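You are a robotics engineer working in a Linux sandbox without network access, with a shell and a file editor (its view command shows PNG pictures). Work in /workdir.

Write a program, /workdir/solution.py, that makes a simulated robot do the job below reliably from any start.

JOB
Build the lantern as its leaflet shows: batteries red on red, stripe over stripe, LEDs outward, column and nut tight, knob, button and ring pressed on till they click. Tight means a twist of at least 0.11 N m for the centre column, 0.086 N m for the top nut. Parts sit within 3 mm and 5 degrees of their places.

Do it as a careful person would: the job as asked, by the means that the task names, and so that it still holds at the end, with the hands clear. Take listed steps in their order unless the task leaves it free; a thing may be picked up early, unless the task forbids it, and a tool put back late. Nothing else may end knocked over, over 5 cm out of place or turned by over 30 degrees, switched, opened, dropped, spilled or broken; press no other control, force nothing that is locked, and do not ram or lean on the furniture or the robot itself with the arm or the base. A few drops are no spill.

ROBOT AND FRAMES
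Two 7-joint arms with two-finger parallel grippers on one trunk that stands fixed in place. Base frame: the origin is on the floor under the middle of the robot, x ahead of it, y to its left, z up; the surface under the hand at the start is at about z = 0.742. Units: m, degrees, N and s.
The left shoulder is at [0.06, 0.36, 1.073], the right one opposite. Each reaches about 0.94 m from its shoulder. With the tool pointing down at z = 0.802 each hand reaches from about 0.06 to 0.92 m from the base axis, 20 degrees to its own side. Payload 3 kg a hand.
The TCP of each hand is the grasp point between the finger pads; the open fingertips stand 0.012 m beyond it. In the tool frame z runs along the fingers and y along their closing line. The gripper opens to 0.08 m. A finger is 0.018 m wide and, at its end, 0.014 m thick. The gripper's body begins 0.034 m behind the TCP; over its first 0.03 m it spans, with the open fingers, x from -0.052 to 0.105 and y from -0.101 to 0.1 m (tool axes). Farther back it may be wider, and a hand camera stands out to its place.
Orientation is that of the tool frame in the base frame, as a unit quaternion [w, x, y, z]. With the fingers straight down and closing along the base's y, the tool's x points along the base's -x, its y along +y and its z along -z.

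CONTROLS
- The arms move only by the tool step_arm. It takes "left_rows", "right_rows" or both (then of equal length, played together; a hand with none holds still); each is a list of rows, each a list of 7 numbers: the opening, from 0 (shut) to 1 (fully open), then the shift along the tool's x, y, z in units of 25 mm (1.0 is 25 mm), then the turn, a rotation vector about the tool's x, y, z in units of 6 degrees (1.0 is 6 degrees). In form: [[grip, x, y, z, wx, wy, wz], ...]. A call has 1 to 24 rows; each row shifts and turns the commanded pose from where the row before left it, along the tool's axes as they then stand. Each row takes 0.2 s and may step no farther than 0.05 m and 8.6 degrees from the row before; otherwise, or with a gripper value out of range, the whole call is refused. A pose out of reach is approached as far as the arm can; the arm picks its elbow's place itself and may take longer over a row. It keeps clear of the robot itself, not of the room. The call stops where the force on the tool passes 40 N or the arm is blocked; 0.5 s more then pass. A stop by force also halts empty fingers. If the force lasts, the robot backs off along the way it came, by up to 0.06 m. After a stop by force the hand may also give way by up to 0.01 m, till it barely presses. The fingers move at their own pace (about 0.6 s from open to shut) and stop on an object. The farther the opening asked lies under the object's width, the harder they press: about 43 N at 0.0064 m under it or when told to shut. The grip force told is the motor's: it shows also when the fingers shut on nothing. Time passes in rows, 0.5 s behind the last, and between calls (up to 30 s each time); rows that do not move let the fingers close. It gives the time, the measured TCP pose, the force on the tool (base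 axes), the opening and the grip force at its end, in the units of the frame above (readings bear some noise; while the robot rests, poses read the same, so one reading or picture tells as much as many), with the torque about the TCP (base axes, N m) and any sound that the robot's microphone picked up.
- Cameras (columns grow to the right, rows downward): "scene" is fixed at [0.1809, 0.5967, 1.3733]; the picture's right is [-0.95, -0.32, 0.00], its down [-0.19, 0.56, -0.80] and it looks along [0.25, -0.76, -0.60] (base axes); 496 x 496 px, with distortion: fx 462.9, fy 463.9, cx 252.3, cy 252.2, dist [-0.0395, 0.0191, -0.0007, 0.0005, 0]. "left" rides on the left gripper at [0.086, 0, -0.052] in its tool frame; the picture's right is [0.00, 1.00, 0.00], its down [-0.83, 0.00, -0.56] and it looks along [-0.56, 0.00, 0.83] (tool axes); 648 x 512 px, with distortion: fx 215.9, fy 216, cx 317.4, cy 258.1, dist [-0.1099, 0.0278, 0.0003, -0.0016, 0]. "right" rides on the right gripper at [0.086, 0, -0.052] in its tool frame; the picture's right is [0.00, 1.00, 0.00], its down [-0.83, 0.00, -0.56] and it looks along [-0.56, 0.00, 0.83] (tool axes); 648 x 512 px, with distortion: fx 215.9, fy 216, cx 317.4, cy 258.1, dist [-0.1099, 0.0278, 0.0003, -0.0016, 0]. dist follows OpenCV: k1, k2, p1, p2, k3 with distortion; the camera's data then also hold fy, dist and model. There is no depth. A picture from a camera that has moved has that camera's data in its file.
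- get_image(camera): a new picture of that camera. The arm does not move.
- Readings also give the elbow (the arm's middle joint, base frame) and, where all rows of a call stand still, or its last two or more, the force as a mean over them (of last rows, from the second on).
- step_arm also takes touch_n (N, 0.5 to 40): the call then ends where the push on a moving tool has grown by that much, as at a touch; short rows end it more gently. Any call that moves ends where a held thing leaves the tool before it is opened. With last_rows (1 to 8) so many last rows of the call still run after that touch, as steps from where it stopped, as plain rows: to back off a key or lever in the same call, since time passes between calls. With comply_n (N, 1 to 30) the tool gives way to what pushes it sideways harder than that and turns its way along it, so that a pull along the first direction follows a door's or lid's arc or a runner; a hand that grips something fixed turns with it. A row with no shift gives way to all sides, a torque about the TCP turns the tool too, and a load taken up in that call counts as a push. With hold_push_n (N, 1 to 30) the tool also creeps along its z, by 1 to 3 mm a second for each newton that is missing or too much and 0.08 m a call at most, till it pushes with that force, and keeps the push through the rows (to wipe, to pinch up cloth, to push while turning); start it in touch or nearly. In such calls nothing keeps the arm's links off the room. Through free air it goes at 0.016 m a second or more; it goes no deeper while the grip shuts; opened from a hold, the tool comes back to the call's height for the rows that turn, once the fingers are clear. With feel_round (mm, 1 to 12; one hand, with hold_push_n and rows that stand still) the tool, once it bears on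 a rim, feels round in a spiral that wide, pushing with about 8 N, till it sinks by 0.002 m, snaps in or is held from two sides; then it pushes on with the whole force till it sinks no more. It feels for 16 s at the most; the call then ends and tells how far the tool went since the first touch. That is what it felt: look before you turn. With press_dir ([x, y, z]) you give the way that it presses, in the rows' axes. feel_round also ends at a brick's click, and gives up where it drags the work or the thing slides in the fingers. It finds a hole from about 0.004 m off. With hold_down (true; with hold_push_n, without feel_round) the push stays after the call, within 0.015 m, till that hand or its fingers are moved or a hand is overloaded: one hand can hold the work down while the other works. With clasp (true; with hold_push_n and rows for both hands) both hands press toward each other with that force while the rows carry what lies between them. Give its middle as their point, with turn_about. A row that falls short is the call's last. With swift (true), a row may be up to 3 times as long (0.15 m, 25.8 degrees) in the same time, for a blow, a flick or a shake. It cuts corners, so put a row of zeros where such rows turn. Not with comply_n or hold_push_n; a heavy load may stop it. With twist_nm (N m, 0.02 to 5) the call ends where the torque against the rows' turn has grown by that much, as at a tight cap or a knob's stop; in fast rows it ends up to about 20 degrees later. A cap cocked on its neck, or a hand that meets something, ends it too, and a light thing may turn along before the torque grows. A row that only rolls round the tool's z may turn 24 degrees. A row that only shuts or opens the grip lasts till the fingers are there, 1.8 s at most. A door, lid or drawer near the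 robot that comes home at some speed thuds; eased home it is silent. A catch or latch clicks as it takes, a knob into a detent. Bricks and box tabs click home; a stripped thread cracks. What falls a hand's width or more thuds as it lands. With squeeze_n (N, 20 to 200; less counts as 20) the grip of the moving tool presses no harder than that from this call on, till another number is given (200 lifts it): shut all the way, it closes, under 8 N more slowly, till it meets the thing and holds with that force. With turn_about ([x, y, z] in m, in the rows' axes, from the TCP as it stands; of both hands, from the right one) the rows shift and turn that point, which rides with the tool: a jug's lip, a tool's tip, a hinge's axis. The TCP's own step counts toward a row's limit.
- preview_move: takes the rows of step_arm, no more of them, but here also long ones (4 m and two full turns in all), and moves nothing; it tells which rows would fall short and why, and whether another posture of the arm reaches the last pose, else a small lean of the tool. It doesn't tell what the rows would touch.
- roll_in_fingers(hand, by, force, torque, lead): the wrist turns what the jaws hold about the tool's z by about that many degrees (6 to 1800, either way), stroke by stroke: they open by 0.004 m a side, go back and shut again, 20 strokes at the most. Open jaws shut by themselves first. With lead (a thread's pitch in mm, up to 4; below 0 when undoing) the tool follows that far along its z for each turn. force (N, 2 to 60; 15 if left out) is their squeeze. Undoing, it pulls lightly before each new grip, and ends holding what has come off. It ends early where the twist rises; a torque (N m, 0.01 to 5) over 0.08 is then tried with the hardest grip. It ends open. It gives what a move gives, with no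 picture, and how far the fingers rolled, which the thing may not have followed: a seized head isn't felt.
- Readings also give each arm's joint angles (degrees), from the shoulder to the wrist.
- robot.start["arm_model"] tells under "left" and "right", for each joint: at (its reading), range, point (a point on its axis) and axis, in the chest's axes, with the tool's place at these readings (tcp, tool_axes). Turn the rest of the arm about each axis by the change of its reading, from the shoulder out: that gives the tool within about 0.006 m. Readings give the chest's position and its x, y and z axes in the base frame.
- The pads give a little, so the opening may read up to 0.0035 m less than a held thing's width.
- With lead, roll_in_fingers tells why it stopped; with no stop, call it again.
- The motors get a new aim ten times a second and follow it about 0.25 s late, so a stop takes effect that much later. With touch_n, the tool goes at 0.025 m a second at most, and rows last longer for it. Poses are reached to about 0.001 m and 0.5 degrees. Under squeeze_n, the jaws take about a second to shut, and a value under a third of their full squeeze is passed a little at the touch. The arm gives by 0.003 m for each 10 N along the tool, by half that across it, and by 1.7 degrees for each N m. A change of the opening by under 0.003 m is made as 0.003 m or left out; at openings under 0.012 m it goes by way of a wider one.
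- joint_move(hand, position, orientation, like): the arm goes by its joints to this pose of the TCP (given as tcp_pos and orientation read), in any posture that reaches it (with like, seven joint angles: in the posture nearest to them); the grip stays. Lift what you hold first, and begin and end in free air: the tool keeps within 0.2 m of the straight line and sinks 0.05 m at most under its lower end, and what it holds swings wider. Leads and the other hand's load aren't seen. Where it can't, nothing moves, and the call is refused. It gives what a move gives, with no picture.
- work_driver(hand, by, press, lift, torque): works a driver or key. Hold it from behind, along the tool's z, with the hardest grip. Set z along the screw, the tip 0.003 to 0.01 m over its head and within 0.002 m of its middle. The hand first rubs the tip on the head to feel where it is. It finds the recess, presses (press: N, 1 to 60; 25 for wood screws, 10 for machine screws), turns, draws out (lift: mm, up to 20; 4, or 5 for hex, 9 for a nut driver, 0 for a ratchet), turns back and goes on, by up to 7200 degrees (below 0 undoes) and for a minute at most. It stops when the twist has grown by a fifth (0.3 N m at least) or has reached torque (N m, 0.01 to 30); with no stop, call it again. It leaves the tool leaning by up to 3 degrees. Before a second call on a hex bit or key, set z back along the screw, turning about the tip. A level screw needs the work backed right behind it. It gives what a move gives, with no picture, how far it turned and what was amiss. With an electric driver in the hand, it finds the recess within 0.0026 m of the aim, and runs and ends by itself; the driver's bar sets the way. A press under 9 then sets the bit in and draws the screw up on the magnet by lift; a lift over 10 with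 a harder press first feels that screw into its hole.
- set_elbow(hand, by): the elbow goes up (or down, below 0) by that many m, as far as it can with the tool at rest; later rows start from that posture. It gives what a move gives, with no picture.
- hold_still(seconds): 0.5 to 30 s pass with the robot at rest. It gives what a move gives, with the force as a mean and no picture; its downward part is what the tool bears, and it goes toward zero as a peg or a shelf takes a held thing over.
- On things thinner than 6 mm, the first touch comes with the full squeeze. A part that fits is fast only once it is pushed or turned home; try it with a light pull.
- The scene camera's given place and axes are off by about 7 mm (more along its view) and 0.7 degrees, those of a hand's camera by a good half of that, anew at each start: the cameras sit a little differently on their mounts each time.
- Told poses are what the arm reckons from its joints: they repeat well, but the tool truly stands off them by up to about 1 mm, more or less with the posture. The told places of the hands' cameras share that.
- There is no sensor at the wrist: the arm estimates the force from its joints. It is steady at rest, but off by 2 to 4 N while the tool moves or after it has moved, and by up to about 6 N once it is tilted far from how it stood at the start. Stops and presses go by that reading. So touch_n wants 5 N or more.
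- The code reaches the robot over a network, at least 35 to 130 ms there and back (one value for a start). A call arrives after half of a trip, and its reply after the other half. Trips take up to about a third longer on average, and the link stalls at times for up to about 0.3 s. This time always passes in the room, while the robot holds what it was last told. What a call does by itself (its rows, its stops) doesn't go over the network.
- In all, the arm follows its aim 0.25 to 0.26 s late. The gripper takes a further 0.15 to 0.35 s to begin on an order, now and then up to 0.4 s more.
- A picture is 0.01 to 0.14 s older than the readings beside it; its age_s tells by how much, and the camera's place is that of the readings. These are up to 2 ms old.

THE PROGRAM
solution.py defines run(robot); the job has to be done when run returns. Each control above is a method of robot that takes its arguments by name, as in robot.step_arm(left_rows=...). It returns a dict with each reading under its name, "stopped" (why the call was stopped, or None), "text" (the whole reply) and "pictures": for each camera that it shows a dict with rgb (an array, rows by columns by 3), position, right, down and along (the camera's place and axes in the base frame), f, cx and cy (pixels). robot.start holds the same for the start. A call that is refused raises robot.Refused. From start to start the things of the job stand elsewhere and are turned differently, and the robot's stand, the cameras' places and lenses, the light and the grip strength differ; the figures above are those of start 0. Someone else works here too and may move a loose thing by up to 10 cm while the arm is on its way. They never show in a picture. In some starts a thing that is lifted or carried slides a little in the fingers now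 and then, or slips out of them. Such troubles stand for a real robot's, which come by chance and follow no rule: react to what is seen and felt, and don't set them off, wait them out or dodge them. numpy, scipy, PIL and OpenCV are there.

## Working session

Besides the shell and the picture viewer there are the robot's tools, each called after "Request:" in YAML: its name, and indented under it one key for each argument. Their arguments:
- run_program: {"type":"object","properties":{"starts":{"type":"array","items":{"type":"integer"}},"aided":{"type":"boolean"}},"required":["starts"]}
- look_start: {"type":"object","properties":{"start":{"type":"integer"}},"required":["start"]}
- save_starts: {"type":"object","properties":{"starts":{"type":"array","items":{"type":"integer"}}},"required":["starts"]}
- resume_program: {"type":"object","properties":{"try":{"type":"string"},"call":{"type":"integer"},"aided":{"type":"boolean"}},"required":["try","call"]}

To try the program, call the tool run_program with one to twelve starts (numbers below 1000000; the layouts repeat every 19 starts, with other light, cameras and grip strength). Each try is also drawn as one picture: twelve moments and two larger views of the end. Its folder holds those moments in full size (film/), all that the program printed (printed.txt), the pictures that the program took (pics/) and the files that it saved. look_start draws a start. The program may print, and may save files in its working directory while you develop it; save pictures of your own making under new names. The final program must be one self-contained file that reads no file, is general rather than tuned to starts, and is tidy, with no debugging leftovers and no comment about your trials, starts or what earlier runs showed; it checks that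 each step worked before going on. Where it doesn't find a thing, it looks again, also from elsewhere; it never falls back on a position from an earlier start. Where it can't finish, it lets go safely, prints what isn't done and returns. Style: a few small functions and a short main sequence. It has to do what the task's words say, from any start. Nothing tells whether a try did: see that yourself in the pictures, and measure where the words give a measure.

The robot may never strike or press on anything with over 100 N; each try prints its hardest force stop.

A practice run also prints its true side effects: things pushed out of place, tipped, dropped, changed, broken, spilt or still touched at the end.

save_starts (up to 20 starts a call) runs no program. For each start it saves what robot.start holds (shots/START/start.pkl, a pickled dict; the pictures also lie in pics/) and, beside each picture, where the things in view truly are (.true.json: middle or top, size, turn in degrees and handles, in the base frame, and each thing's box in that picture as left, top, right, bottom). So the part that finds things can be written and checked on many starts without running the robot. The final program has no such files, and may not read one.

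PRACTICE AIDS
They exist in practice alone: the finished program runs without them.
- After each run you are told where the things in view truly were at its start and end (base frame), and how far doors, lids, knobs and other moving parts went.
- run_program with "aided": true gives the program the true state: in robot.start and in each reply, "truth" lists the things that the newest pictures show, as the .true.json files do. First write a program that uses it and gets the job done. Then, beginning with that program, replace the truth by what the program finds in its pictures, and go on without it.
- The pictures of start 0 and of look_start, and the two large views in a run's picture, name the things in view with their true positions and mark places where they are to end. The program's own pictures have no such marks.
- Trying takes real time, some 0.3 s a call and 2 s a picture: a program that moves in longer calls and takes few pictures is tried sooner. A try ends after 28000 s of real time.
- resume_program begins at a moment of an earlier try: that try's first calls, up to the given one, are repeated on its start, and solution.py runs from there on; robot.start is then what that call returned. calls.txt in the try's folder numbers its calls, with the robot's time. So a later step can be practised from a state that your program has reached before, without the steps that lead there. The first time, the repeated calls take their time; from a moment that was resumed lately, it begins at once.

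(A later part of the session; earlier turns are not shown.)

```bash
cd /workdir && cat src/g_handling.py
```

```text
# ---------------------------------------------------------------- taking things and putting them in place

PECKS = sorted(itertools.product(np.arange(-3, 4) * 1.2 * MM, np.arange(-2, 3) * MM), key=lambda p: np.hypot(p[0], 1.5 * p[1]))


def rack_of(name):
    return next((rack for rack in RACKS if name in RACKS[rack]), None)


def see_on_table(bench, name):
    """Corrects a thing's pose by a picture from near; a thing in a rack goes by its rack."""
    scene, seen = bench.scene, rack_of(name) or name
    options = dict(shift=0.001, turn=0.005, reaches=(4, 2.5, 2)) if rack_of(name) else {}
    pose, share = fit_standing([bench.arm.look()], kind_of(seen).looks, scene[seen], scene.covers(name, seen), **options)
    log("see", name, (pose - scene[seen])[:2, 3] * 1000, round(share, 2))
    if share < kind_of(seen).least or (norm((pose - scene[seen])[:3, 3]) > 0.004 and seen == name):
        raise Lost(name, "is not where it was")
    scene[name] = pose @ inv(scene[seen]) @ scene[name]


def close_on(arm, name, grip):
    """Shuts the fingers on a thing; what they then hold, if it is as wide as it should be."""
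    for _ in range(3):
        if arm.grip(0, squeeze_n=part_of(name).squeeze):
            break
        arm.grip(grip.opening)
    arm.dropped = False
    log("gripped", name, arm.side, round(arm.width * 1000, 1), vec(arm.pose), arm.joints, arm.reply["t"])
    if abs(arm.width - grip.width) < 0.003 and arm.width > 0.0004:
        return Load(name, inv(grip.pose), arm.width)
    arm.grip(grip.opening)


def take(bench, plan):
    """Picks a thing up."""
    arm, name, grip, scene = plan.arm, plan.name, plan.grip, bench.scene
    bench.use(arm)
    scene[name], arm.opening = scene[name] @ plan.spin, grip.opening
    hover = raised(backed(scene[name] @ grip.pose, 0.025), 0.025)
    if name in bench.fallen:
        bench.travel(hover)
    else:
        bench.travel(pointing(hover[:3, 3], yaw_of(scene[name])) if family(name) == "board" else hover)
        see_on_table(bench, name)
    goal = scene[name] @ grip.pose
    bench.move(raised(backed(goal, 0.025), 0.025), backed(goal, 0.025))
    if not arm.probe(raised(goal, 0.004), 8, 0.0025):
        if name == "base" or lowest(goal, hand_points(round(grip.opening, 3))) < TABLE + 0.002:
            arm.settle(raised(goal, 0.004))
            arm.probe(raised(goal, -0.004), step=0.001)
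            log("floor", (arm.pose - goal)[:3, 3] * 1000, arm.force)
            goal = raised(goal, (arm.pose - goal)[2, 3] + 0.0002)
        arm.settle(goal, 0.0006)
        bench.load = close_on(arm, name, grip)
    if not bench.load:
        bench.failed.append(goal)
        bench.move(backed(goal, 0.04), step=0.01)
        raise Lost(name, "was missed by the fingers")
    bench.load.pose[0, 3] = (inv(arm.pose) @ scene[name])[0, 3]
    bench.move(moved(arm.pose, 0.05 * (scene[name] if tilt_of(scene[name]) < 30 else np.eye(4))[:3, 2]), step=0.01)


def let_go(bench, pose):
    """Opens the fingers on a thing that now stands at the pose, and draws the hand back."""
    arm, load = bench.arm, bench.load
    bench.load, bench.scene[load.name] = None, pose
    arm.grip(min(load.width + part_of(load.name).free * MM, 0.08))
    bench.move(backed(arm.pose, 0.05), step=0.01)


def touch_table(bench, tool):
    """Lowers the held thing onto a free spot, with the tool as given over the origin; tells how much too soon it touched."""
    arm, load = bench.arm, bench.load
    spot, solids = free_spot(bench, load.name, arm) * (1, 1, 0), bench.obstacles(arm, load.name)

    def worth(goal):
        """A lying thing is best left with its top toward the robot, but with its foot if it is to be passed on."""
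        facing = (goal @ load.pose)[0, 2] * (0.2 if part_of(load.name).passing else -0.4)
        return min(bench.comfort(arm, goal, load.width + 0.016, solids), 0.7) + facing - abs(wrap(heading(goal) - heading(arm.pose))) / 2000

    goal = max((frame(spot, yaw) @ tool for yaw in ROUND[::2]), key=worth)
    bench.travel(raised(goal, 0.02))
    arm.probe(raised(goal, -0.004), step=0.001)
    bench.check_load()
    log("table", load.name, vec(goal), (arm.pose - goal)[:3, 3] * 1000)
    return (arm.pose - goal)[2, 3]


def set_down(bench):
    """Puts the held thing on a free spot, as near as can be to the way it should lie."""
    load = bench.load
    touch_table(bench, setting_down(load.name, load.pose)[1])
    pose = bench.arm.pose @ load.pose
    let_go(bench, laid_flat(kind_of(load.name), pose))
    bench.fallen.discard(load.name)
    if tilt_of(pose) > 3:
        raise Lost(load.name, "has to be found again")


def shift(bench, name):
    """Moves a thing to a free spot; False if no hand can do so."""
    plan = plan_shift(bench, name)
    log("shift", name, round(plan.worth, 2), plan.arm and (vec(plan.grip.pose), setting_down(name, inv(plan.grip.pose))[0]))
    if plan.worth > 0:
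        take(bench, plan)
        set_down(bench)
    return plan.worth > 0


def push(bench, name):
    """Pushes a thing into the open, where it has to be found again; False if no hand can do so."""
    arm, tool, way = plan_push(bench, name)
    log("push", name, arm and (arm.side, vec(tool), way * 1000))
    if not arm:
        return False
    bench.use(arm)
    arm.opening = 0
    bench.travel(raised(backed(tool, 0.025), 0.025))
    bench.move(backed(tool, 0.025))
    if not arm.probe(raised(tool, 0.004), 8, 0.0025):
        arm.settle(raised(tool, 0.004), 0.0008)
        arm.probe(raised(tool, -0.004), step=0.001)
        log("floor", (arm.pose - tool)[:3, 3] * 1000, arm.force)
        floor = (arm.pose - tool)[2, 3]
        for lift in np.array([-0.3, 0.2, 0.7]) * MM + 0.0015 * (family(name) != "board"):
            arm.move(raised(arm.pose, floor + lift - (arm.pose - tool)[2, 3]))
            stuck = arm.probe(moved(raised(tool, floor + lift), way), 12, 0.004)
            log("pushed", (arm.pose - tool)[:3, 3] * 1000, arm.force, stuck)
            if not stuck:
                break
    gone = (arm.pose - tool)[:3, 3] * (1, 1, 0)
    bench.failed.append(tool)
    bench.move(moved(arm.pose, -0.003 * way / norm(way)), backed(arm.pose, 0.05), step=0.01)
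    raise Lost(name, "has to be found again", moved(bench.scene[name], gone))


def meeting(bench, second):
    """Where the working hand shows its load to the other one, which is to take it by the second grip, and both hands' poses."""
    giver, taker, load = bench.arm, bench.other(bench.arm), bench.load
    solids, options = bench.scene.solids(load.name), []
    spins = [spin for spin in part_of(load.name).spins[:len(ROUND)] if abs((load.pose @ spin @ second.pose)[1, 1]) < 0.1]
    for x, y, height, spin in itertools.product((0.5, 0.56, 0.62), (-0.1, 0, 0.1), (0.13, 0.18, 0.23, 0.3), spins):
        given = pointing((x, y, TABLE + height), 90 * giver.chain.sign, 45)
        taken = given @ load.pose @ spin @ second.pose
        ease = min(bench.comfort(arm, raised(tool, -0.03), 0.03, solids) for arm, tool in ((giver, given), (taker, taken)))
        options.append((min(ease, 1.2) + 3 * min(norm((given - bench.scene["base"])[:2, 3]), 0.18) - height, given, taken))
    log("meeting", round(max(o[0] for o in options), 2))
    return max(options, key=lambda option: option[0])[1:]


def hand_over(bench, second):
    """Passes the held thing to the other hand."""
    giver, taker, name = bench.arm, bench.other(bench.arm), bench.load.name
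    given, taken = meeting(bench, second)
    bench.travel(given)
    goal, taker.opening, load = giver.pose @ inv(given) @ taken, second.opening, None
    helper = copy.copy(bench)
    helper.arm, helper.load = taker, None
    helper.travel(backed(goal, 0.12))
    if taker.move(backed(goal, 0.025), step=0.02) and not taker.probe(goal, 8, 0.0025):
        taker.settle(goal, 0.0006)
        load = close_on(taker, name, second)
    giver.read(taker.reply)
    log("handed", vec(giver.pose), giver.joints, giver.force, taker.force, giver.width, taker.reply["stopped"])
    if load:
        giver.grip(giver.width + 0.012)
        bench.arm, bench.load = taker, load
    idle = helper.arm = bench.other(bench.arm)
    idle.move(backed(idle.pose, 0.03), backed(idle.pose, 0.12), step=0.015)
    helper.park()
    bench.arm.read(idle.reply)
    bench.check_load()
    if not load:
        set_down(bench)


def see_lantern(bench):
    """Corrects the lantern's pose by the uppermost of its large parts; False if that had to be searched for."""
    arm, load, scene = bench.arm, bench.load, bench.scene
    top = next(name for name in ("hood", "deck", "base") if name in bench.built)
    covers = scene.covers(*list(bench.built)[:list(bench.built).index(top) + 1], load.name) + covers_of(load.name, arm.pose @ load.pose)
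    pose, share = fit_standing([arm.look()], KINDS[top].looks, scene[top], covers, turn=0.001 if top == "hood" else 0.1)
    log("lantern", top, vec(inv(scene[top]) @ pose)[[0, 1, 5]], round(share, 2))
    if share <= 0.4:
        views, (x, y, z) = [], scene[top][:3, 3]
        for turn in (-40, 40):
            bench.travel(pointing((x, y, LOOKOUT + 0.04), arm.chain.bearing(scene[top]) + turn) @ frame((-0.04, 0, 0)))
            views.append(arm.look())
        pose, score = search(KINDS[top], views, norm(GRID[..., :2] - (x, y)) < 0.13, [], z - TABLE)
        log("lantern searched", vec(inv(scene[top]) @ pose)[[0, 1, 5]], round(score, 2))
        if score < KINDS[top].least:
            raise Trouble("the lantern is nowhere to be seen")
        pose = frame(pose[:3, 3], yaw_of(scene[top] if top == "hood" else pose))
    bench.set_lantern(pose @ inv(bench.built[top]))
    return share > 0.4


def feel_in(bench, goal, pecks):
    """Lowers the held part to the goal, or beside it by one peck after the other; tells if it got there."""
    arm, part = bench.arm, part_of(bench.load.name)
    up = part.rim + 10
    bench.move(raised(goal, part.over * MM), raised(goal, (up + 5) * MM))
    for peck in pecks:
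        aim = moved(goal, apply(frame(yaw=heading(goal)), (*peck, 0)))
        arm.settle(raised(aim, up * MM))
        touched = arm.probe(raised(aim, (part.stop - 7) * MM), step=0.001 if part.rim < 30 else 0.002)
        bench.check_load()
        high = (arm.pose - aim)[2, 3] / MM
        log("lower", bench.load.name, np.array(peck) * 1000, touched, "high", round(high - part.stop, 1), (arm.pose - aim)[:2, 3] * 1000, arm.force, arm.joints)
        if touched and high < part.stop + 3:
            return True
        up = max(high, part.rim) + 3
        bench.move(raised(arm.pose, (up - high) * MM), step=0.01)
    return False


def lower(bench, place):
    """Lines the held part up over its place and lowers it; if it stays too high, it may have slid down in the fingers."""
    load = bench.load
    back = 0.065 if load.name in ("deck", "hood", "nut", "ring") else 0
    for pecks in (PECKS[:3], PECKS[:15], PECKS):
        for _ in range(2):
            bench.travel(raised(bench.scene["base"] @ place @ inv(load.pose), part_of(load.name).over * MM) @ frame((-back, 0, 0)))
            if see_lantern(bench):
                break
        if feel_in(bench, bench.scene["base"] @ place @ inv(load.pose), pecks):
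            return
        slid = touch_table(bench, frame((0, 0, TABLE)) @ inv(load.pose))
        load.pose = moved(load.pose, (0, 0, slid * (abs(slid) > 0.001)))
    let_go(bench, bench.arm.pose @ load.pose)
    raise Lost(load.name, "does not go in")


def free_up(bench, name, targets, snug):
    """Moves a part that is hard to get at, or else a loose thing that stands in its way; False if nothing can be moved."""
    scene, racked = bench.scene, rack_of(name) and name not in bench.fallen
    if not racked and shift(bench, name):
        return True
    loose = [other for other in LOOSE if other not in (name, *bench.built)]
    plan = plan_direct(bench, name, targets, snug, loose) if racked else plan_shift(bench, name, loose)
    if plan.worth > 0.25 and loose:
        hand = scene[name] @ plan.spin @ plan.grip.pose, hand_points(round(plan.grip.opening, 3))
        if shift(bench, min(loose, key=lambda other: clearance(*hand, solids_of(other, scene[other]), 0.1))):
            return True
    return not racked and push(bench, name)


def fetch(bench, kind, targets, snug, enough):
    """Gets a part of a kind into a hand and returns the number of its target; None if something had to be moved first."""
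    names = [name for name in bench.scene if family(name) == kind and name not in bench.built]
    plan = best(plan_direct(bench, name, targets, snug) for name in names)
    if plan.worth < enough and part_of(kind).passing:
        plan = best([plan] + [plan_passing(bench, name, targets, snug) for name in names])
    log("plan", plan.name, round(plan.worth, 2), bool(plan.second))
    if plan.worth < enough and any(free_up(bench, name, targets, snug) for name in names):
        return None
    if plan.worth < 0:
        raise Trouble(f"no hand can get at the {kind}")
    take(bench, plan)
    if plan.second:
        hand_over(bench, plan.second)
    return plan.target


def bring(bench, kind, places, snug=()):
    """Fetches a part and lowers it into one of its places; the hand still holds it, unless it fell right into place."""
    for attempt in range(16):
        try:
            targets = [raised(bench.scene["base"] @ place, part_of(kind).stop * MM) for place in places]
            k = fetch(bench, kind, targets, snug, 0.25 if attempt < 5 else 0.05)
            if k is not None:
                lower(bench, places[k])
                bench.built[bench.load.name] = places[k]
                return bench.load.name
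        except Lost as lost:
            log("lost:", lost)
            seat = bench.scene["base"] @ places[0]
            bench.look_for(lost.name, *lost.likely or [bench.scene[lost.name]], *[seat] * (family(lost.name) == kind))
            offset = inv(seat) @ bench.scene[lost.name]
            if kind in ("retainer", "globe") and norm(offset[:3, 3]) < 0.003 and tilt_of(offset) < 5:
                bench.built[kind] = places[0]
                return kind
    raise Trouble(f"the {kind} could not be brought")
```

```bash
cd /workdir && cat src/h_steps.py src/i_main.py; cat mk.py; cat dev.py | head -120
```

```text
# ---------------------------------------------------------------- the steps of the leaflet

COLUMN_TIP, NUT_TOP = TABLE + 0.183, TABLE + 0.1707


def seat(x, y, z, turns=(0,), about=0):
    """The poses that a part may take in the lantern's frame; sizes in mm."""
    return [frame(yaw=about) @ frame((x * MM, y * MM, z * MM), turn) for turn in turns]


def leave(bench):
    if bench.load:
        let_go(bench, bench.scene["base"] @ bench.built[bench.load.name])


def make_room(bench, name):
    """Moves the base to where both arms reach it well and there is room all round, or the ring away from it."""
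    scene = bench.scene
    for _ in range(4):
        if name == "base":
            fine = norm(free_spot(bench, name, bench.arm) - scene[name][:3, 3]) < 0.05
        else:
            fine = norm((scene[name] - scene["base"])[:2, 3]) > 0.16
        try:
            if fine or not shift(bench, name) or name != "base":
                return
        except Lost as lost:
            bench.look_for(name, *lost.likely)


def put(bench, kind, places, snug=()):
    bring(bench, kind, places, snug)
    leave(bench)


def press(bench, name, top):
    """Presses on a part with the shut fingertips, ever harder, till it clicks."""
    arm = bench.arm
    goal = pointing(raised(top, FINGERTIPS)[:3, 3], heading(arm.pose))
    arm.opening = 0
    bench.move(raised(goal, 0.03))
    arm.grip(0)
    arm.settle(raised(goal, 0.006))
    touched = arm.probe(raised(goal, -0.008), step=0.001)
    log("press", name, touched, (arm.pose - goal)[:3, 3] * 1000, arm.heard)
    for force in (15, 22, 30, 39):
        if not touched or "snap" in arm.heard:
            break
        if force <= 30:
            arm.follow([arm.pose] * 6, hold_push_n=force)
        else:
            arm.probe(raised(arm.pose, -0.016), force, 0.001)
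        log("  pressed", force, arm.force, (arm.pose - goal)[:3, 3] * 1000, arm.heard)
    bench.move(raised(arm.pose, 0.04), step=0.005)
    if "snap" not in arm.heard:
        raise Trouble(f"the {name} does not click")


def press_on(bench, name, places):
    for arm in bench.arms:
        arm.heard = ""
    put(bench, name, places, ["deck"])
    press(bench, name, raised(bench.scene[name], kind_of(name).corners[:, 2].max() + 0.0012))


def run_down(bench, name):
    """Rolls a threaded part in the fingers till it meets its seat."""
    arm = bench.arm
    for _ in range(12):
        reply = arm.read(bench.robot.roll_in_fingers(hand=arm.side, by=1800, force=15, torque=0.05, lead=1.25))
        log("roll", name, vec(arm.pose), arm.joints, reply.get("fingers rolled"), reply["stopped"])
        arm.opening = arm.width
        if reply["stopped"]:
            return
    raise Trouble(f"the {name} does not come to its seat")


def tighten(bench, name, axis, push):
    """Turns a seated part on till the twist is well over what is asked, pressing the lantern to the table."""
    arm, stops = bench.arm, 0
    for _ in range(5):
        arm.grip(0, squeeze_n=200)
        arm.follow([arm.pose] * 4, hold_push_n=push)
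        start = arm.pose
        stopped = not arm.follow([start @ frame(yaw=2 * k) for k in range(1, 24)], hold_push_n=push, twist_nm=0.2)
        turned = wrap(heading(start) - heading(arm.pose))
        log("tighten", name, round(arm.width * 1000, 1), stopped, round(turned, 1), vec(arm.pose), arm.reply["stopped"])
        stops += stopped and "torque" in arm.reply["stopped"]
        if stops == 2:
            return
    raise Trouble(f"the {name} does not get tight")


def screw_on(bench, name, places):
    """Runs the column or the nut down its thread, feels whether it is home, and tightens it."""
    bring(bench, name, places)
    arm, load, bench.load = bench.arm, bench.load, None
    axis, slid = pointing(arm.pose[:3, 3], heading(arm.pose)), load.pose[2, 3] - part_of(name).placing[0].pose[2, 3]
    if slid > 0.002:
        arm.grip(load.width + 0.008)
        arm.settle(raised(axis, -slid))
    for _ in range(4):
        run_down(bench, name)
        axis = pointing(arm.pose[:3, 3], heading(axis))
        if name == "column":
            arm.grip(0.024)
            arm.settle(axis)
            arm.probe(raised(axis, -0.03), step=0.001)
            high = arm.pose[2, 3] - PALM - COLUMN_TIP
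        else:
            arm.grip(0.04)
            bench.move(raised(axis, 0.016))
            arm.grip(0.016)
            arm.probe(axis, step=0.001)
            high = arm.pose[2, 3] - FINGERTIPS - NUT_TOP
            bench.move(raised(arm.pose, 0.003))
            arm.grip(0.04)
            arm.settle(raised(axis, NUT_TOP + 0.0043 + high - axis[2, 3]))
        log("home?", name, round(high * 1000, 1))
        if high < 0.0015:
            break
        arm.settle(axis)
    else:
        raise Trouble(f"the {name} sticks on its thread")
    tighten(bench, name, axis, 14 if name == "column" else 12)
    bench.load = load
    bench.set_lantern(frame((*arm.pose[:2, 3], TABLE), yaw_of(bench.scene["base"])))
    leave(bench)
    see_turn(bench)


def see_turn(bench):
    """Finds how the lantern stands after a screw may have turned it along."""
    arm, base = bench.arm, bench.scene["base"]
    bench.travel(pointing(raised(base, 0.24)[:3, 3], arm.chain.bearing(base)) @ frame((0.06, 0, 0)))
    view = arm.look()
    pieces = KINDS["deck"].looks[:1] + [(cylinder(7, 36, 50, y=40), RED), (block(30, 0, -8, 12, y=-50), WARM)]
    covers = [c for name in ("hood", "retainer") if name in bench.built for c in covers_of(name, bench.scene[name])]
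    masks = [view.open_pixels(covers)]
    deck = max((bench.scene["deck"] @ frame(yaw=yaw) for yaw in range(-180, 180, 6)),
               key=lambda pose: edge_support([view], masks, pieces[:1], pose, 3))
    deck, share = fit_standing([view], pieces[:1], deck, covers, shift=0.001)
    deck = deck @ frame(yaw=-90 * round(yaw_of(inv(bench.scene["deck"]) @ deck) / 90))
    log("turn", vec(inv(bench.scene["deck"]) @ deck), round(share, 2))
    bench.set_lantern(deck @ inv(bench.built["deck"]))


STEPS = [
    (make_room, "base"),
    (make_room, "ring"),
    *[(put, "battery", seat(0, y, 5), ["base"]) for y in (19.3, -19.3)],
    (put, "deck", seat(0, 0, 10), ["base"]),
    (press_on, "button", seat(0, 40, 46, ALONG)),
    (press_on, "knob", seat(0, -40, 46, ALONG)),
    *[(put, "board", seat(-15, 0, 50, about=turn), list(RACKS["board rack"])) for turn in (0, 90, 180, 270)],
    (screw_on, "column", seat(0, 0, 7, ROUND)),
    (put, "retainer", seat(0, 0, 114, ROUND), ["column"]),
    (put, "globe", seat(0, 0, 46, ROUND), ["column", "retainer"]),
    *[(put, "rod", seat(31, 31, 46, range(15, 76, 10), about=turn)) for turn in (0, 90, 180, 270)],
    (put, "hood", seat(0, 0, 131, ROUND)),
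    (screw_on, "nut", seat(0, 0, 159, ROUND)),
    (press_on, "ring", seat(0, 0, 174.5, ACROSS)),
]
# ---------------------------------------------------------------- the job

def run(robot):
    bench, steps = Bench(robot), list(STEPS)
    try:
        bench.survey()
        while steps:
            step, *details = steps[0]
            step(bench, *details)
            steps.pop(0)
    except (Trouble, robot.Refused) as trouble:
        print(f"Stopped, because {trouble}. Not done:", ", ".join(step[1] for step in steps))
    for tidy in [set_down] * bool(bench.load) + [Bench.park]:
        with contextlib.suppress(Trouble, robot.Refused):
            tidy(bench)
"""mk.py [-e exp.py] [run label]: builds the dev solution.py, from a saved state if given"""
import sys,glob,pickle
args=sys.argv[1:]; exp=''
if args[:1]==['-e']: exp=open(args[1]).read(); args=args[2:]
src=''.join(open(f).read()+'\n' for f in sorted(glob.glob('/workdir/src/[a-y]_*.py')))
src+=open('/workdir/logrobot.py').read()+open('/workdir/harness.py').read()
if args:
    d=glob.glob(f'/workdir/runs/{args[0]}*')[0]
    f=open(d+'/notes.pkl','rb'); found=None
    while True:
        try: name,n,data=pickle.load(f)
        except EOFError: break
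        if name=='state' and data['label']==args[1]: found=data
    if len(args)>2: found['n']=int(args[2])
    src+='STATE = %r\n'%pickle.dumps(found).hex()
    print('resume',d.split('/')[-1],'call',found['n'])
src+=exp
compile(src,'solution.py','exec')
open('/workdir/solution.py','w').write(src)
import glob, json, pickle, sys
from PIL import Image
for _f in sorted(glob.glob('/workdir/src/[a-y]_*.py')):
    exec(compile(open(_f).read(), _f, 'exec'))
from mont import mont, pics
from cam import load
np.set_printoptions(precision=2,suppress=True,linewidth=170)
def draw(view, pieces, to_cam, half=110, s=4, centre=None):
    allp=np.vstack([p for p,_ in pieces])
    uv=view.pixels(apply(to_cam,allp)); c=(uv.min(0)+uv.max(0))/2 if centre is None else np.array(centre)
    M=np.array([[s,0,s*(half-c[0])],[0,s,s*(half-c[1])]],float)
    im=cv2.warpAffine(np.ascontiguousarray(view.image[...,:3]),M,(int(2*half*s),int(2*half*s)),flags=cv2.INTER_CUBIC)
    im=np.clip((np.clip(im,0,255)/230.)**0.7*255,0,255).astype('uint8')
    for corners,col in pieces:
        p,uv,n=outline(view,corners,to_cam)
        for a in uv@M[:,:2].T+M[:,2]:
            if np.all(abs(a)<5000): cv2.circle(im,tuple(int(round(v)) for v in a),1 if s>2.5 else 0,(255,0,255),-1)
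    return im
def readlog(run):
    f=open(glob.glob(f'/workdir/runs/{run}*/log.pkl')[0],'rb'); L=[]
    while True:
        try: L.append(pickle.load(f))
        except EOFError: return L
def pose_of(rep,side):
    w,x,y,z=rep[side+'_orientation']; T=frame(rep[side+'_tcp_pos']); T[:3,:3]=Rotation.from_quat([x,y,z,w]).as_matrix(); return T
def views_of(run):
    L=readlog(run); out=[]; I=[i for i,l in enumerate(L) if l[0]=='get_image']
    M={}
    for f,n in zip(pics(run)[-len(I):],I):
        _,side=f.split('/')[-1][:-4].split('_')
        if side=='scene': continue
        k=n-1
        while side+'_tcp_pos' not in L[k][2]: k-=1
        v=View(load(f),pose_of(L[k][2],side),L[k][2][side+'_gripper_width'],CAMERA); v.side=side; v.n=n; v.file=f
        out.append(v)
    for name,n,d in notes(run):
        if name=='mounts':
            for v in out: v.mount=d[v.side]
    return L,out
def vec(T): return np.r_[T[:3,3]*1000,Rotation.from_matrix(T[:3,:3]).as_rotvec(degrees=True)]
def notes(run):
    out=[]
    for g in glob.glob(f'/workdir/runs/{run}*/notes.pkl')[:1]:
        f=open(g,'rb')
        while True:
            try: out.append(pickle.load(f))
            except EOFError: break
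    return out
def log(*a): print(*a)
def bench_of(run, label=None):
    S=[d for k,n,d in notes(run) if k=='state' and label in (None,d['label'])][-1]
    class R: start={**readlog('011')[0][2], **S['start']}
    B=Bench(R); B.scene.update(S['scene']); B.built=S['built']; B.fallen=S.get('fallen',set()); B.arm=B.arms[S['arm']]
    return B
def top_view(B, out='tmp/m.png', tools=(), s=1.3):
    im=np.full((int(900*s),int(600*s),3),255,'uint8')
    f=lambda p:(np.c_[(p[:,0]-0.25)*1000,(0.35-p[:,1])*1000]*s).round().astype(np.int32)
    for n,p in B.scene.items():
        if n=='mat': cv2.polylines(im,[f(apply(p,block(666,830,0)))],True,(0,0,255)); continue
        for c in covers_of(n,p) or [apply(p,kind_of(n).corners)]: cv2.polylines(im,[cv2.convexHull(f(c))],True,(0,0,0))
    for t,o in tools:
        for q in f(apply(t,hand_points(o)[hand_points(o)[:,2]>-0.1])): cv2.circle(im,tuple(map(int,q)),0,(255,0,0))
    Image.fromarray(np.ascontiguousarray(np.rot90(im))).save(out)
```

```bash
cd /workdir && cat harness.py logrobot.py show.sh tr.py rep.py sub.py; ls runs | tail -40
```

```text
import traceback as _tb
STATE = None; COUNT = 99
def save_state(B, k, given=None):
    label = STEPS[k - 1][1] if k else 'survey'
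    same = [s[1] for s in STEPS]
    if k and same.count(label) > 1: label += ' %d' % same[:k].count(label)
    label = given or label
    B.robot.note('state', dict(load=B.load and vars(B.load), label=label, k=k, scene=dict(B.scene), built=B.built, fallen=B.fallen, arm=B.arms.index(B.arm),
        arms=[dict(mount=a.mount, opening=a.opening) for a in B.arms],
        start={k: B.robot.start[k] for k in ('arm_model', 'chest position')}, n=B.robot.n))
    B.robot.note('mounts', {a.side: a.mount for a in B.arms})
    log('== state', label, 'call', B.robot.n, 't %.0f' % B.arm.reply['t'], 'cpu %.0f' % time.process_time())
def begin(robot):
    robot = Logged(robot)
    if STATE is None:
        B = Bench(robot); B.survey(); save_state(B, 0); return B, 0
    S = _pickle.loads(bytes.fromhex(STATE))
    robot.start = {**S['start'], **robot.start}; robot.n = S['n']
    if 'left_tcp_pos' not in robot.start: robot.start.update(robot.hold_still(seconds=0.5))
    B = Bench(robot); B.scene.update(S['scene']); B.built = S['built']; B.fallen = S.get('fallen', set()); B.arm = B.arms[S['arm']]
    for a, d in zip(B.arms, S['arms']): a.mount, a.opening = d['mount'], d['opening']
    B.robot.note('mounts', {a.side: a.mount for a in B.arms})
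    return B, S['k']
def tell(B, *names):
    rep = B.robot.get_image(camera='scene')
    log('   truth', [(t['name'][-8:], [round(v * 1000) for v in t['centre'][:2]], t['yaw'], t['tilt'], round((t['foot_top_z'][0] - TABLE) * 1000))
                       for t in rep.get('truth', []) if any(n in t['name'] for n in names)], 'mine', vec(B.scene['base'])[[0, 1, 5]])
def run(robot):
    B, first = begin(robot); k = first
    try:
        for k in range(first, min(len(STEPS), first + COUNT)):
            step, *details = STEPS[k]
            step(B, *details)
            if 'truth' in B.arm.reply: tell(B, 'lantern base', details[0].rstrip(' 1234'))
            save_state(B, k + 1)
        B.park()
        print('ALL DONE')
    except Exception:
        print('FAILED', STEPS[k][1], 'at call', B.robot.n); _tb.print_exc(limit=-2, file=__import__('sys').stdout); say(B.arm); B.arm.look(); save_state(B, k, 'failed')

import pickle as _pickle
class Logged:
    def __init__(self, robot):
        self._r = robot; self.start = robot.start; self.Refused = robot.Refused; self.n = 0
        self._f = open('log.pkl', 'wb')
        _pickle.dump(('start', {}, {k: v for k, v in robot.start.items() if k != 'pictures'}), self._f)
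    def note(self, name, data):
        with open('notes.pkl','ab') as f: _pickle.dump((name, self.n, data), f)
    def __getattr__(self, name):
        def call(**kw):
            rep = getattr(self._r, name)(**kw)
            self.n += 1
            _pickle.dump((name, kw, {k: v for k, v in rep.items() if k != 'pictures'}), self._f); self._f.flush()
            return rep
        return call
np.set_printoptions(precision=2,suppress=True,linewidth=200)
def vec(T): return np.r_[T[:3,3]*1000,Rotation.from_matrix(T[:3,:3]).as_rotvec(degrees=True)]
def extras(rep):
    return [l for l in rep['text'].split('\n') if not l.startswith(('t:','left_','right_','chest','left joints','right joints','stops so far','truth'))]
def say(A,*a):
    log('#%d'%getattr(A.robot,'n',0),*a, 'pos',np.round((A.pose[:3,3]-[0,0,TABLE])*1000,1),'F',A.force,'T',A.reply[A.side+'_torque'],'w',A.width,A.reply[A.side+'_grasp_force'],[e[:170] for e in extras(A.reply) if 'changed by as much' not in e] or '')
def truth(robot,name):
    return [frame((*t['centre'][:2],t['foot_top_z'][0]),t['yaw']) for t in robot.start['truth'] if t['name']==name]
def viewpose(target,yaw,lean,dist):
    T=pointing((0,0,0),yaw,lean); C=T@CAMERA
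    return moved(T,np.array(target)-C[:3,2]*dist-C[:3,3])
_devlog = open('dev.txt', 'w', buffering=1)
def log(*a): print(*a, file=_devlog)
#!/bin/bash
# show.sh run [tail]
grep -v "^swing\|^  now\|^flat?" /workdir/runs/$1*/dev.txt | sed 's/array(//g; s/np.float64(//g; s/  */ /g; s/\[ /[/g' | cut -c1-${3:-190} | tail -${2:-200}
from dev import *
L=readlog(sys.argv[1]); a,b=int(sys.argv[2]),int(sys.argv[3]); key=sys.argv[4] if len(sys.argv)>4 else '###'
n0=[n for _,n,_ in notes(sys.argv[1])][0] if L[0][2].get("t",1)>0 else 0
for i,(n,kw,r) in enumerate(L[1:],n0+1):
    if not a<=i<=b: continue
    if n=='get_image': print(i,'img',kw['camera'],[([round(v*1000) for v in t['centre']],t['yaw'],t['tilt']) for t in r.get('truth',[]) if key in t['name']]); continue
    s='left' if 'left_rows' in kw or kw.get('hand')=='left' else 'right'; P=pose_of(r,s)
    print(i,n[:4],s[0],len(kw.get(s+'_rows',[])),''.join(f'{k[:5]}={v} ' for k,v in kw.items() if 'rows' not in k and k!='hand'),r['t'],(P[:3,3]*1000-[0,0,742]).round(1),'h%.0f'%heading(P),'w',round(r[s+'_gripper_width']*1000,1),r[s+'_grasp_force'],'F',r[s+'_force'],(r['stopped'] or '')[:75],r.get('heard') or '')
import sys,glob,re
from dev import readlog
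for d in sorted(glob.glob(f'runs/{sys.argv[1]}*')):
    T=open(d+'/dev.txt').read().split('\n'); r=d.split('/')[-1]
    ev=[l[10:].replace('slipped out of the fingers','DROP').replace('has to be found again','again').replace('is not where it was','MOVED').replace('was missed by the fingers','MISS') for l in T if l.startswith('lost:')]
    ex=[l.split()[0]+' '+l.split()[1] for l in T if re.match('push |NO WAY|REFUSED|lantern searched|table ',l)]
    pecks=sum(l.startswith('lower') for l in T); L=readlog(r)
    odd={l[:70] for n,kw,x in L[1:] for l in x['text'].split('\n') if 'leant' in l or 'passed its limit' in l or 'blocked' in l}|{x.get('heard') for n,kw,x in L[1:]}-{None,'snap'}
    print(r,[l for l in T if l.startswith('==')][-1][9:],'pecks',pecks,ev,ex,odd or '')
def sub(f,a,b):
    f='/workdir/src/'+f if not f.startswith('/') else f
    s=open(f).read(); assert s.count(a)==1,(f,a,s.count(a)); open(f,'w').write(s.replace(a,b))
028_start45
029_start38
030_start38
031_start38
032_start38
033_start38
034_start39
035_start39
036_start39
037_start49
037_start50
037_start51
037_start52
037_start53
037_start54
037_start55
037_start56
037_start57
037_start58
038_start49
038_start53
038_start56
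038_start59
038_start60
038_start61
038_start62
038_start63
038_start64
038_start65
039_start53
040_start60
040_start61
040_start63
040_start65
040_start66
040_start67
040_start68
040_start69
040_start70
040_start71
```

```bash
cd /workdir && ./show.sh 040_start70 70 220
```

```text
== state rod 3 call 484 t 1093 cpu 38
plan rod 4 1.09 False
see rod 4 [0.97 -1.59] 0.91
gripped rod 4 right 6.0 [666.6 -336.6 832.5 0.18 -179.89 -0. ] [10.5 30.4 -8.4 114.5 7.2 35.8 -2.7] 1104.0
SHORT [0.08 0.7 6.9 -0. 0. -0. ] [11.1 25.5 -9. 114.7 6. 40.3 -1.8] stopped in row 6 (right hand): the held thing left the tool; the commanded pose is now the measured one
LOST rod 4 [666.5 -335.9 875.6 0.18 -179.89 -0. ] 0.0 1105.4
lost: the rod 4 slipped out of the fingers
look for rod 4 [0.67 -0.34] 3 0.24 ([665.96, -337.46, 775.24, -0.9 , -1.5 , -61.66]), [665.33, -336.3 , 820.72]), 2)
plan rod 4 1.09 False
gripped rod 4 right 0.0 [664.5 -335.5 860.1 2.34 179.63 -1.98] [5.1 26.5 -2.6 115.6 -0.2 37.5 4.4] 1140.3
lost: the rod 4 was missed by the fingers
look for rod 4 [0.67 -0.34] 3 0.24 ([666.24, -336.54, 774.4 , -0.13, -1.27, -12.02]), [665.25, -336.33, 819.89]), 1)
plan rod 4 1.09 False
gripped rod 4 right 0.0 [664.7 -335.7 859.5 -28.6 176.43 -0.72] [-1.1 26.4 3.5 116.4 -3.2 36. -13.8] 1177.2
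lost: the rod 4 was missed by the fingers
look for rod 4 [0.67 -0.34] 3 0.21 ([665.96, -337.34, 775.11, -0.49, -1.25, -42.43]), [665.19, -336.63, 820.6 ]), 1)
plan rod 4 1.09 False
gripped rod 4 right 0.0 [664.4 -336.2 860.7 42.31 174.25 -1.25] [19.1 27.6 -17. 115.6 11.1 37.9 22.5] 1216.2
lost: the rod 4 was missed by the fingers
look for rod 4 [0.67 -0.34] 3 0.24 ([665.83, -336.3 , 773.84, 0.09, -0.9 , 12. ]), [665.13, -336.45, 819.34]), 1)
plan rod 4 1.09 False
gripped rod 4 right 0.0 [664.5 -337.2 858.8 -63.94 167.28 -0.72] [6.3 26.5 -4.2 116.1 3. 36.5 -41.7] 1251.6
lost: the rod 4 was missed by the fingers
look for rod 4 [0.67 -0.34] 3 0.22 ([665.93, -337.15, 775.02, -0.49, -1.25, -43.23]), [665.18, -336.43, 820.51]), 1)
plan rod 4 1.09 False
gripped rod 4 right 0.0 [664.8 -335.4 860.1 65.44 166.45 -1.25] [16.4 27.2 -14.2 115.7 8.8 37.4 39.7] 1291.0
lost: the rod 4 was missed by the fingers
look for rod 4 [0.67 -0.34] 3 0.24 ([666.04, -336.49, 774.59, -0.33, -1.13, -33.01]), [665.27, -335.99, 820.08]), 1)
plan rod 4 1.09 False
gripped rod 4 right 0.0 [664.6 -335.4 859.3 93.3 152.46 -0.18] [15.2 27.1 -12.9 116. 8.5 36.8 59.9] 1329.7
lost: the rod 4 was missed by the fingers
look for rod 4 [0.67 -0.34] 3 0.23 ([665.83, -337.5 , 774.41, -0.46, -1.3 , -39.43]), [665. , -336.82, 819.9 ]), 1)
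plan rod 4 1.09 False
gripped rod 4 right 0.0 [664.1 -336.5 859.7 -96.8 150.93 -1.97] [-4.7 26.4 7.1 116.3 -6.6 36.3 -58.3] 1363.7
lost: the rod 4 was missed by the fingers
look for rod 4 [0.67 -0.34] 3 0.22 ([666.12, -336.84, 773.21, -0.42, -1.26, -37.17]), [665.3 , -336.21, 818.7 ]), 1)
plan rod 4 1.09 False
gripped rod 4 right 0.0 [664.9 -335.7 858.6 -118.77 134.94 -1.98] [-4.5 26.7 7. 116. -6.6 36.7 -75.7] 1402.5
lost: the rod 4 was missed by the fingers
look for rod 4 [0.67 -0.34] 3 0.23 ([666.08, -336.53, 774.74, 0.07, -1.15, 7.27]), [665.17, -336.65, 820.24]), 1)
plan rod 4 1.09 False
gripped rod 4 right 0.0 [664.5 -336.3 859.8 -134.35 118.92 -1.08] [-5.2 26.6 7.5 116.1 -5.6 36.8 -91. ] 1439.7
lost: the rod 4 was missed by the fingers
look for rod 4 [0.67 -0.34] 3 0.24 ([666.01, -336.97, 774.48, -0.49, -1.22, -43.62]), [665.27, -336.27, 819.97]), 1)
plan rod 4 1.09 False
gripped rod 4 right 0.0 [664.6 -335.3 859.3 20.95 177.84 -1.97] [12.9 26.9 -10.5 115.9 5.6 37. 12.7] 1474.0
lost: the rod 4 was missed by the fingers
look for rod 4 [0.67 -0.34] 3 0.24 ([665.98, -336.74, 774.79, -0.1 , -0.95, -11.95]), [665.24, -336.58, 820.29]), 1)
plan rod 4 1.09 False
gripped rod 4 right 0.0 [664.2 -336.8 859.9 -158.08 85.6 -1.44] [-9.9 26.9 12.3 116.1 -9.6 37. -114.4] 1508.4
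lost: the rod 4 was missed by the fingers
look for rod 4 [0.67 -0.34] 3 0.23 ([665.95, -336.97, 774.25, -0.2 , -1.04, -21.34]), [665.18, -336.66, 819.75]), 1)
plan rod 4 1.09 False
gripped rod 4 right 0.0 [664.3 -336.9 859. 116.59 135.93 0.72] [22.4 28.2 -20.5 115.8 15.2 37.6 73.4] 1540.7
lost: the rod 4 was missed by the fingers
look for rod 4 [0.67 -0.34] 3 0.21 ([665.92, -337.26, 775.34, -0.5 , -1.2 , -45.51]), [665.21, -336.55, 820.83]), 1)
plan rod 4 1.09 False
gripped rod 4 right 0.0 [664.2 -336. 860.4 172.77 -47.09 1.61] [-12.2 27.2 14.9 115.8 -13.1 37.7 -138.1] 1573.4
lost: the rod 4 was missed by the fingers
look for rod 4 [0.67 -0.34] 3 0.24 ([665.98, -336.64, 774.5 , -0.34, -0.97, -38.26]), [665.35, -336.14, 820. ]), 1)
plan rod 4 1.09 False
gripped rod 4 right 0.0 [664.5 -335.9 859.6 178.63 -12.54 1.97] [-12.4 27.3 15. 116. -13. 37.1 -160.7] 1611.2
lost: the rod 4 was missed by the fingers
look for rod 4 [0.67 -0.34] 3 0.22 ([665.89, -336.92, 774.58, -0.25, -0.98, -29.11]), [665.2 , -336.54, 820.08]), 1)
plan rod 4 1.05 False
gripped rod 4 right 0.0 [665. -336. 859.5 177.48 24.74 0.9 ] [-14.2 27.7 16.9 115.5 -13.9 38. -184.1] 1649.7
lost: the rod 4 was missed by the fingers
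look for rod 4 [0.67 -0.34] 3 0.22 ([666.23, -336.59, 775.22, -0.07, -1.44, -5.38]), [665.09, -336.48, 820.7 ]), 1)
#766 pos [665.7 -336.7 130.1] F [-0.6 -0.1 0.1] T [0.02, 0.05, 0.21] w 0.0219 0.0 
== state failed call 767 t 1668 cpu 130
```

```bash
cd /workdir && ./show.sh 040_start71 48 230; cat runs/040_start71/printed.txt | tail -12 | cut -c1-250
```

```text
gripped rod 2 right 6.1 [615.8 -302.8 833.2 -126.67 127.57 0.18] [-5. 24.4 10.4 125.3 -8. 30.7 -78.3] 910.4
lantern deck [-0.26 0.55 -0.05] 0.92
lower rod 2 [0. 0.] True high 0.1 [0.25 -0.66] [2.4 -1.3 -0.3] [18.7 16. 30.2 133.6 -14.3 33.6 -68.9]
 truth [('ern base', [420, 2], -6.0, 0, 0), ('uard rod', [455, 29], -140.0, 0, 46), ('uard rod', [393, 36], -51.0, 0, 46), ('uard rod', [615, -344], -90.0, 0, 6)] mine [420.67 2.19 -6.06]
== state rod 2 call 406 t 939 cpu 26
plan rod 3 0.96 False
see rod 3 [-0.17 0.55] 0.96
gripped rod 3 right 5.5 [615.5 -344.2 833.5 -126.94 127.3 -0.18] [-6.6 23.8 7.8 126.1 -6. 30.2 -84.2] 952.7
SHORT [-4.46 67.69 -1.2 0. 0. 21.69] [12.9 -8.9 24.5 141.8 5. 46.4 -163.7] stopped in row 20 (right hand): the held thing left the tool; the commanded pose is now the measured one
LOST rod 3 [425.4 -81. 984.2 177.96 26.99 0. ] 0.0 959.4
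lost: the rod 3 slipped out of the fingers
look for rod 3 [0.43 -0.08] 3 0.55 ([438.94, -111.75, 745. , -32.83, -85.59, -32.83]), [405.11, -81.33, 745. ]), 90)
plan rod 4 0.97 False
see rod 4 [0.55 -0.12] 0.92
gripped rod 4 right 6.1 [616. -387. 832.8 0.36 179.88 0.54] [-17. 24.4 13.6 125.7 -10.4 30.8 4.5] 993.2
SHORT [0.34 0.49 17.8 -0. -0.11 -0. ] [-17.7 20.3 14.7 126.1 -8.5 34.4 3.2] stopped in row 4 (right hand): the held thing left the tool; the commanded pose is now the measured one
LOST rod 4 [615.7 -386.4 865. 0.36 179.77 0.54] 0.0 994.5
lost: the rod 4 slipped out of the fingers
look for rod 4 [0.62 -0.39] 3 0.31 ([590.84, -381.48, 745. , 67.61, -70.34, 67.61]), [589.05, -426.95, 745. ]), 90)
plan rod 3 -0.89 False
shift rod 3 4.68 ([11.68, 0. , 27. , 0. , -65. , -0. ]), 2.5000000000001217))
floor [-0.26 -0.2 0.22] [-0.3 0.2 1.6]
gripped rod 3 left 4.7 [418.8 -93.8 756.8 -56.06 -146.08 -12.01] [31.9 48.3 21.3 96.3 -13.8 63.3 16.9] 1047.0
table rod 3 [704.01 190.77 756.69 -163.95 -43.93 -36.35] [0.79 -0.17 0.51]
lost: the rod 3 has to be found again
look for rod 3 [0.68 0.18] 3 0.54 ([681.23, 176.96, 745. , -110.72, -29.14, -110.72]), [720.83, 199.36, 745. ]), 90)
plan rod 3 0.81 True
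floor [0.1 -1.11 0.4 ] [-0.9 -2. 1.8]
gripped rod 3 left 4.7 [719.9 199.2 755.4 45.9 -174.05 -0.36] [22.5 49.7 -9.8 93.3 11.9 38.2 36.3] 1110.7
meeting 1.61
gripped rod 3 right 5.3 [619.3 -135. 894.3 -0.18 -166.24 -68.11] [8.8 23.5 4.9 118.5 63.5 47.4 -35.7] 1136.3
handed [619.5 -99.3 872.4 100.67 100.82 -42. ] [14.5 41.6 25. 99.7 54.5 27. -106.3] [-1.6 -2.2 1.1] [0. -1.1 0.5] 0.0047 None
lantern deck [-0.19 -0.37 0.06] 0.89
lower rod 3 [0. 0.] True high 0.7 [-0.07 0.44] [-1.5 -0.7 1. ] [25.3 7.6 19.8 143.8 -5. 29.2 -169.8]
 truth [('ern base', [420, 2], -6.0, 0, 0), ('uard rod', [455, 29], -140.0, 0, 46), ('uard rod', [393, 36], -51.0, 0, 46), ('uard rod', [386, -26], -66.0, 0, 46), ('uard rod', [615, -386], -89.0, 0, 6)] mine [420.44 1.85 -6. ]
== state rod 3 call 522 t 1174 cpu 43
plan rod 4 -0.88 False
shift rod 4 -1.0 None
push rod 4 ('right', [577.43, -492.99, 757.8 , 3.51, 177.4 , 28.1 ]), [1.19, 29.98, 0. ]))
floor [0.17 0.89 0.3 ] [1. -0.5 1.1]
pushed [0.67 30.39 1.9 ] [-0.7 -0.6 0.2] False
lost: the rod 4 has to be found again
look for rod 4 [0.59 -0.35] 3 0.3 ([590.05, -339.36, 745. , 69.09, -69.41, 69.09]), [589.84, -384.86, 745. ]), 90)
plan rod 4 -0.88 False
shift rod 4 -1.0 None
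push rod 4 None
#542 pos [592.2 -351. 129.8] F [0.1 -1.5 0.5] T [0.04, 0.15, 0.0] w 0.0 18.2 
== state failed call 543 t 1221 cpu 62
FAILED rod at call 542
Traceback (most recent call last):
  File "solution.py", line 1544, in bring
    k = fetch(bench, kind, targets, snug, 0.25 if attempt < 5 else 0.05)
  File "solution.py", line 1532, in fetch
    raise Trouble(f"no hand can get at the {kind}")
<run_path>.Trouble: no hand can get at the rod
```

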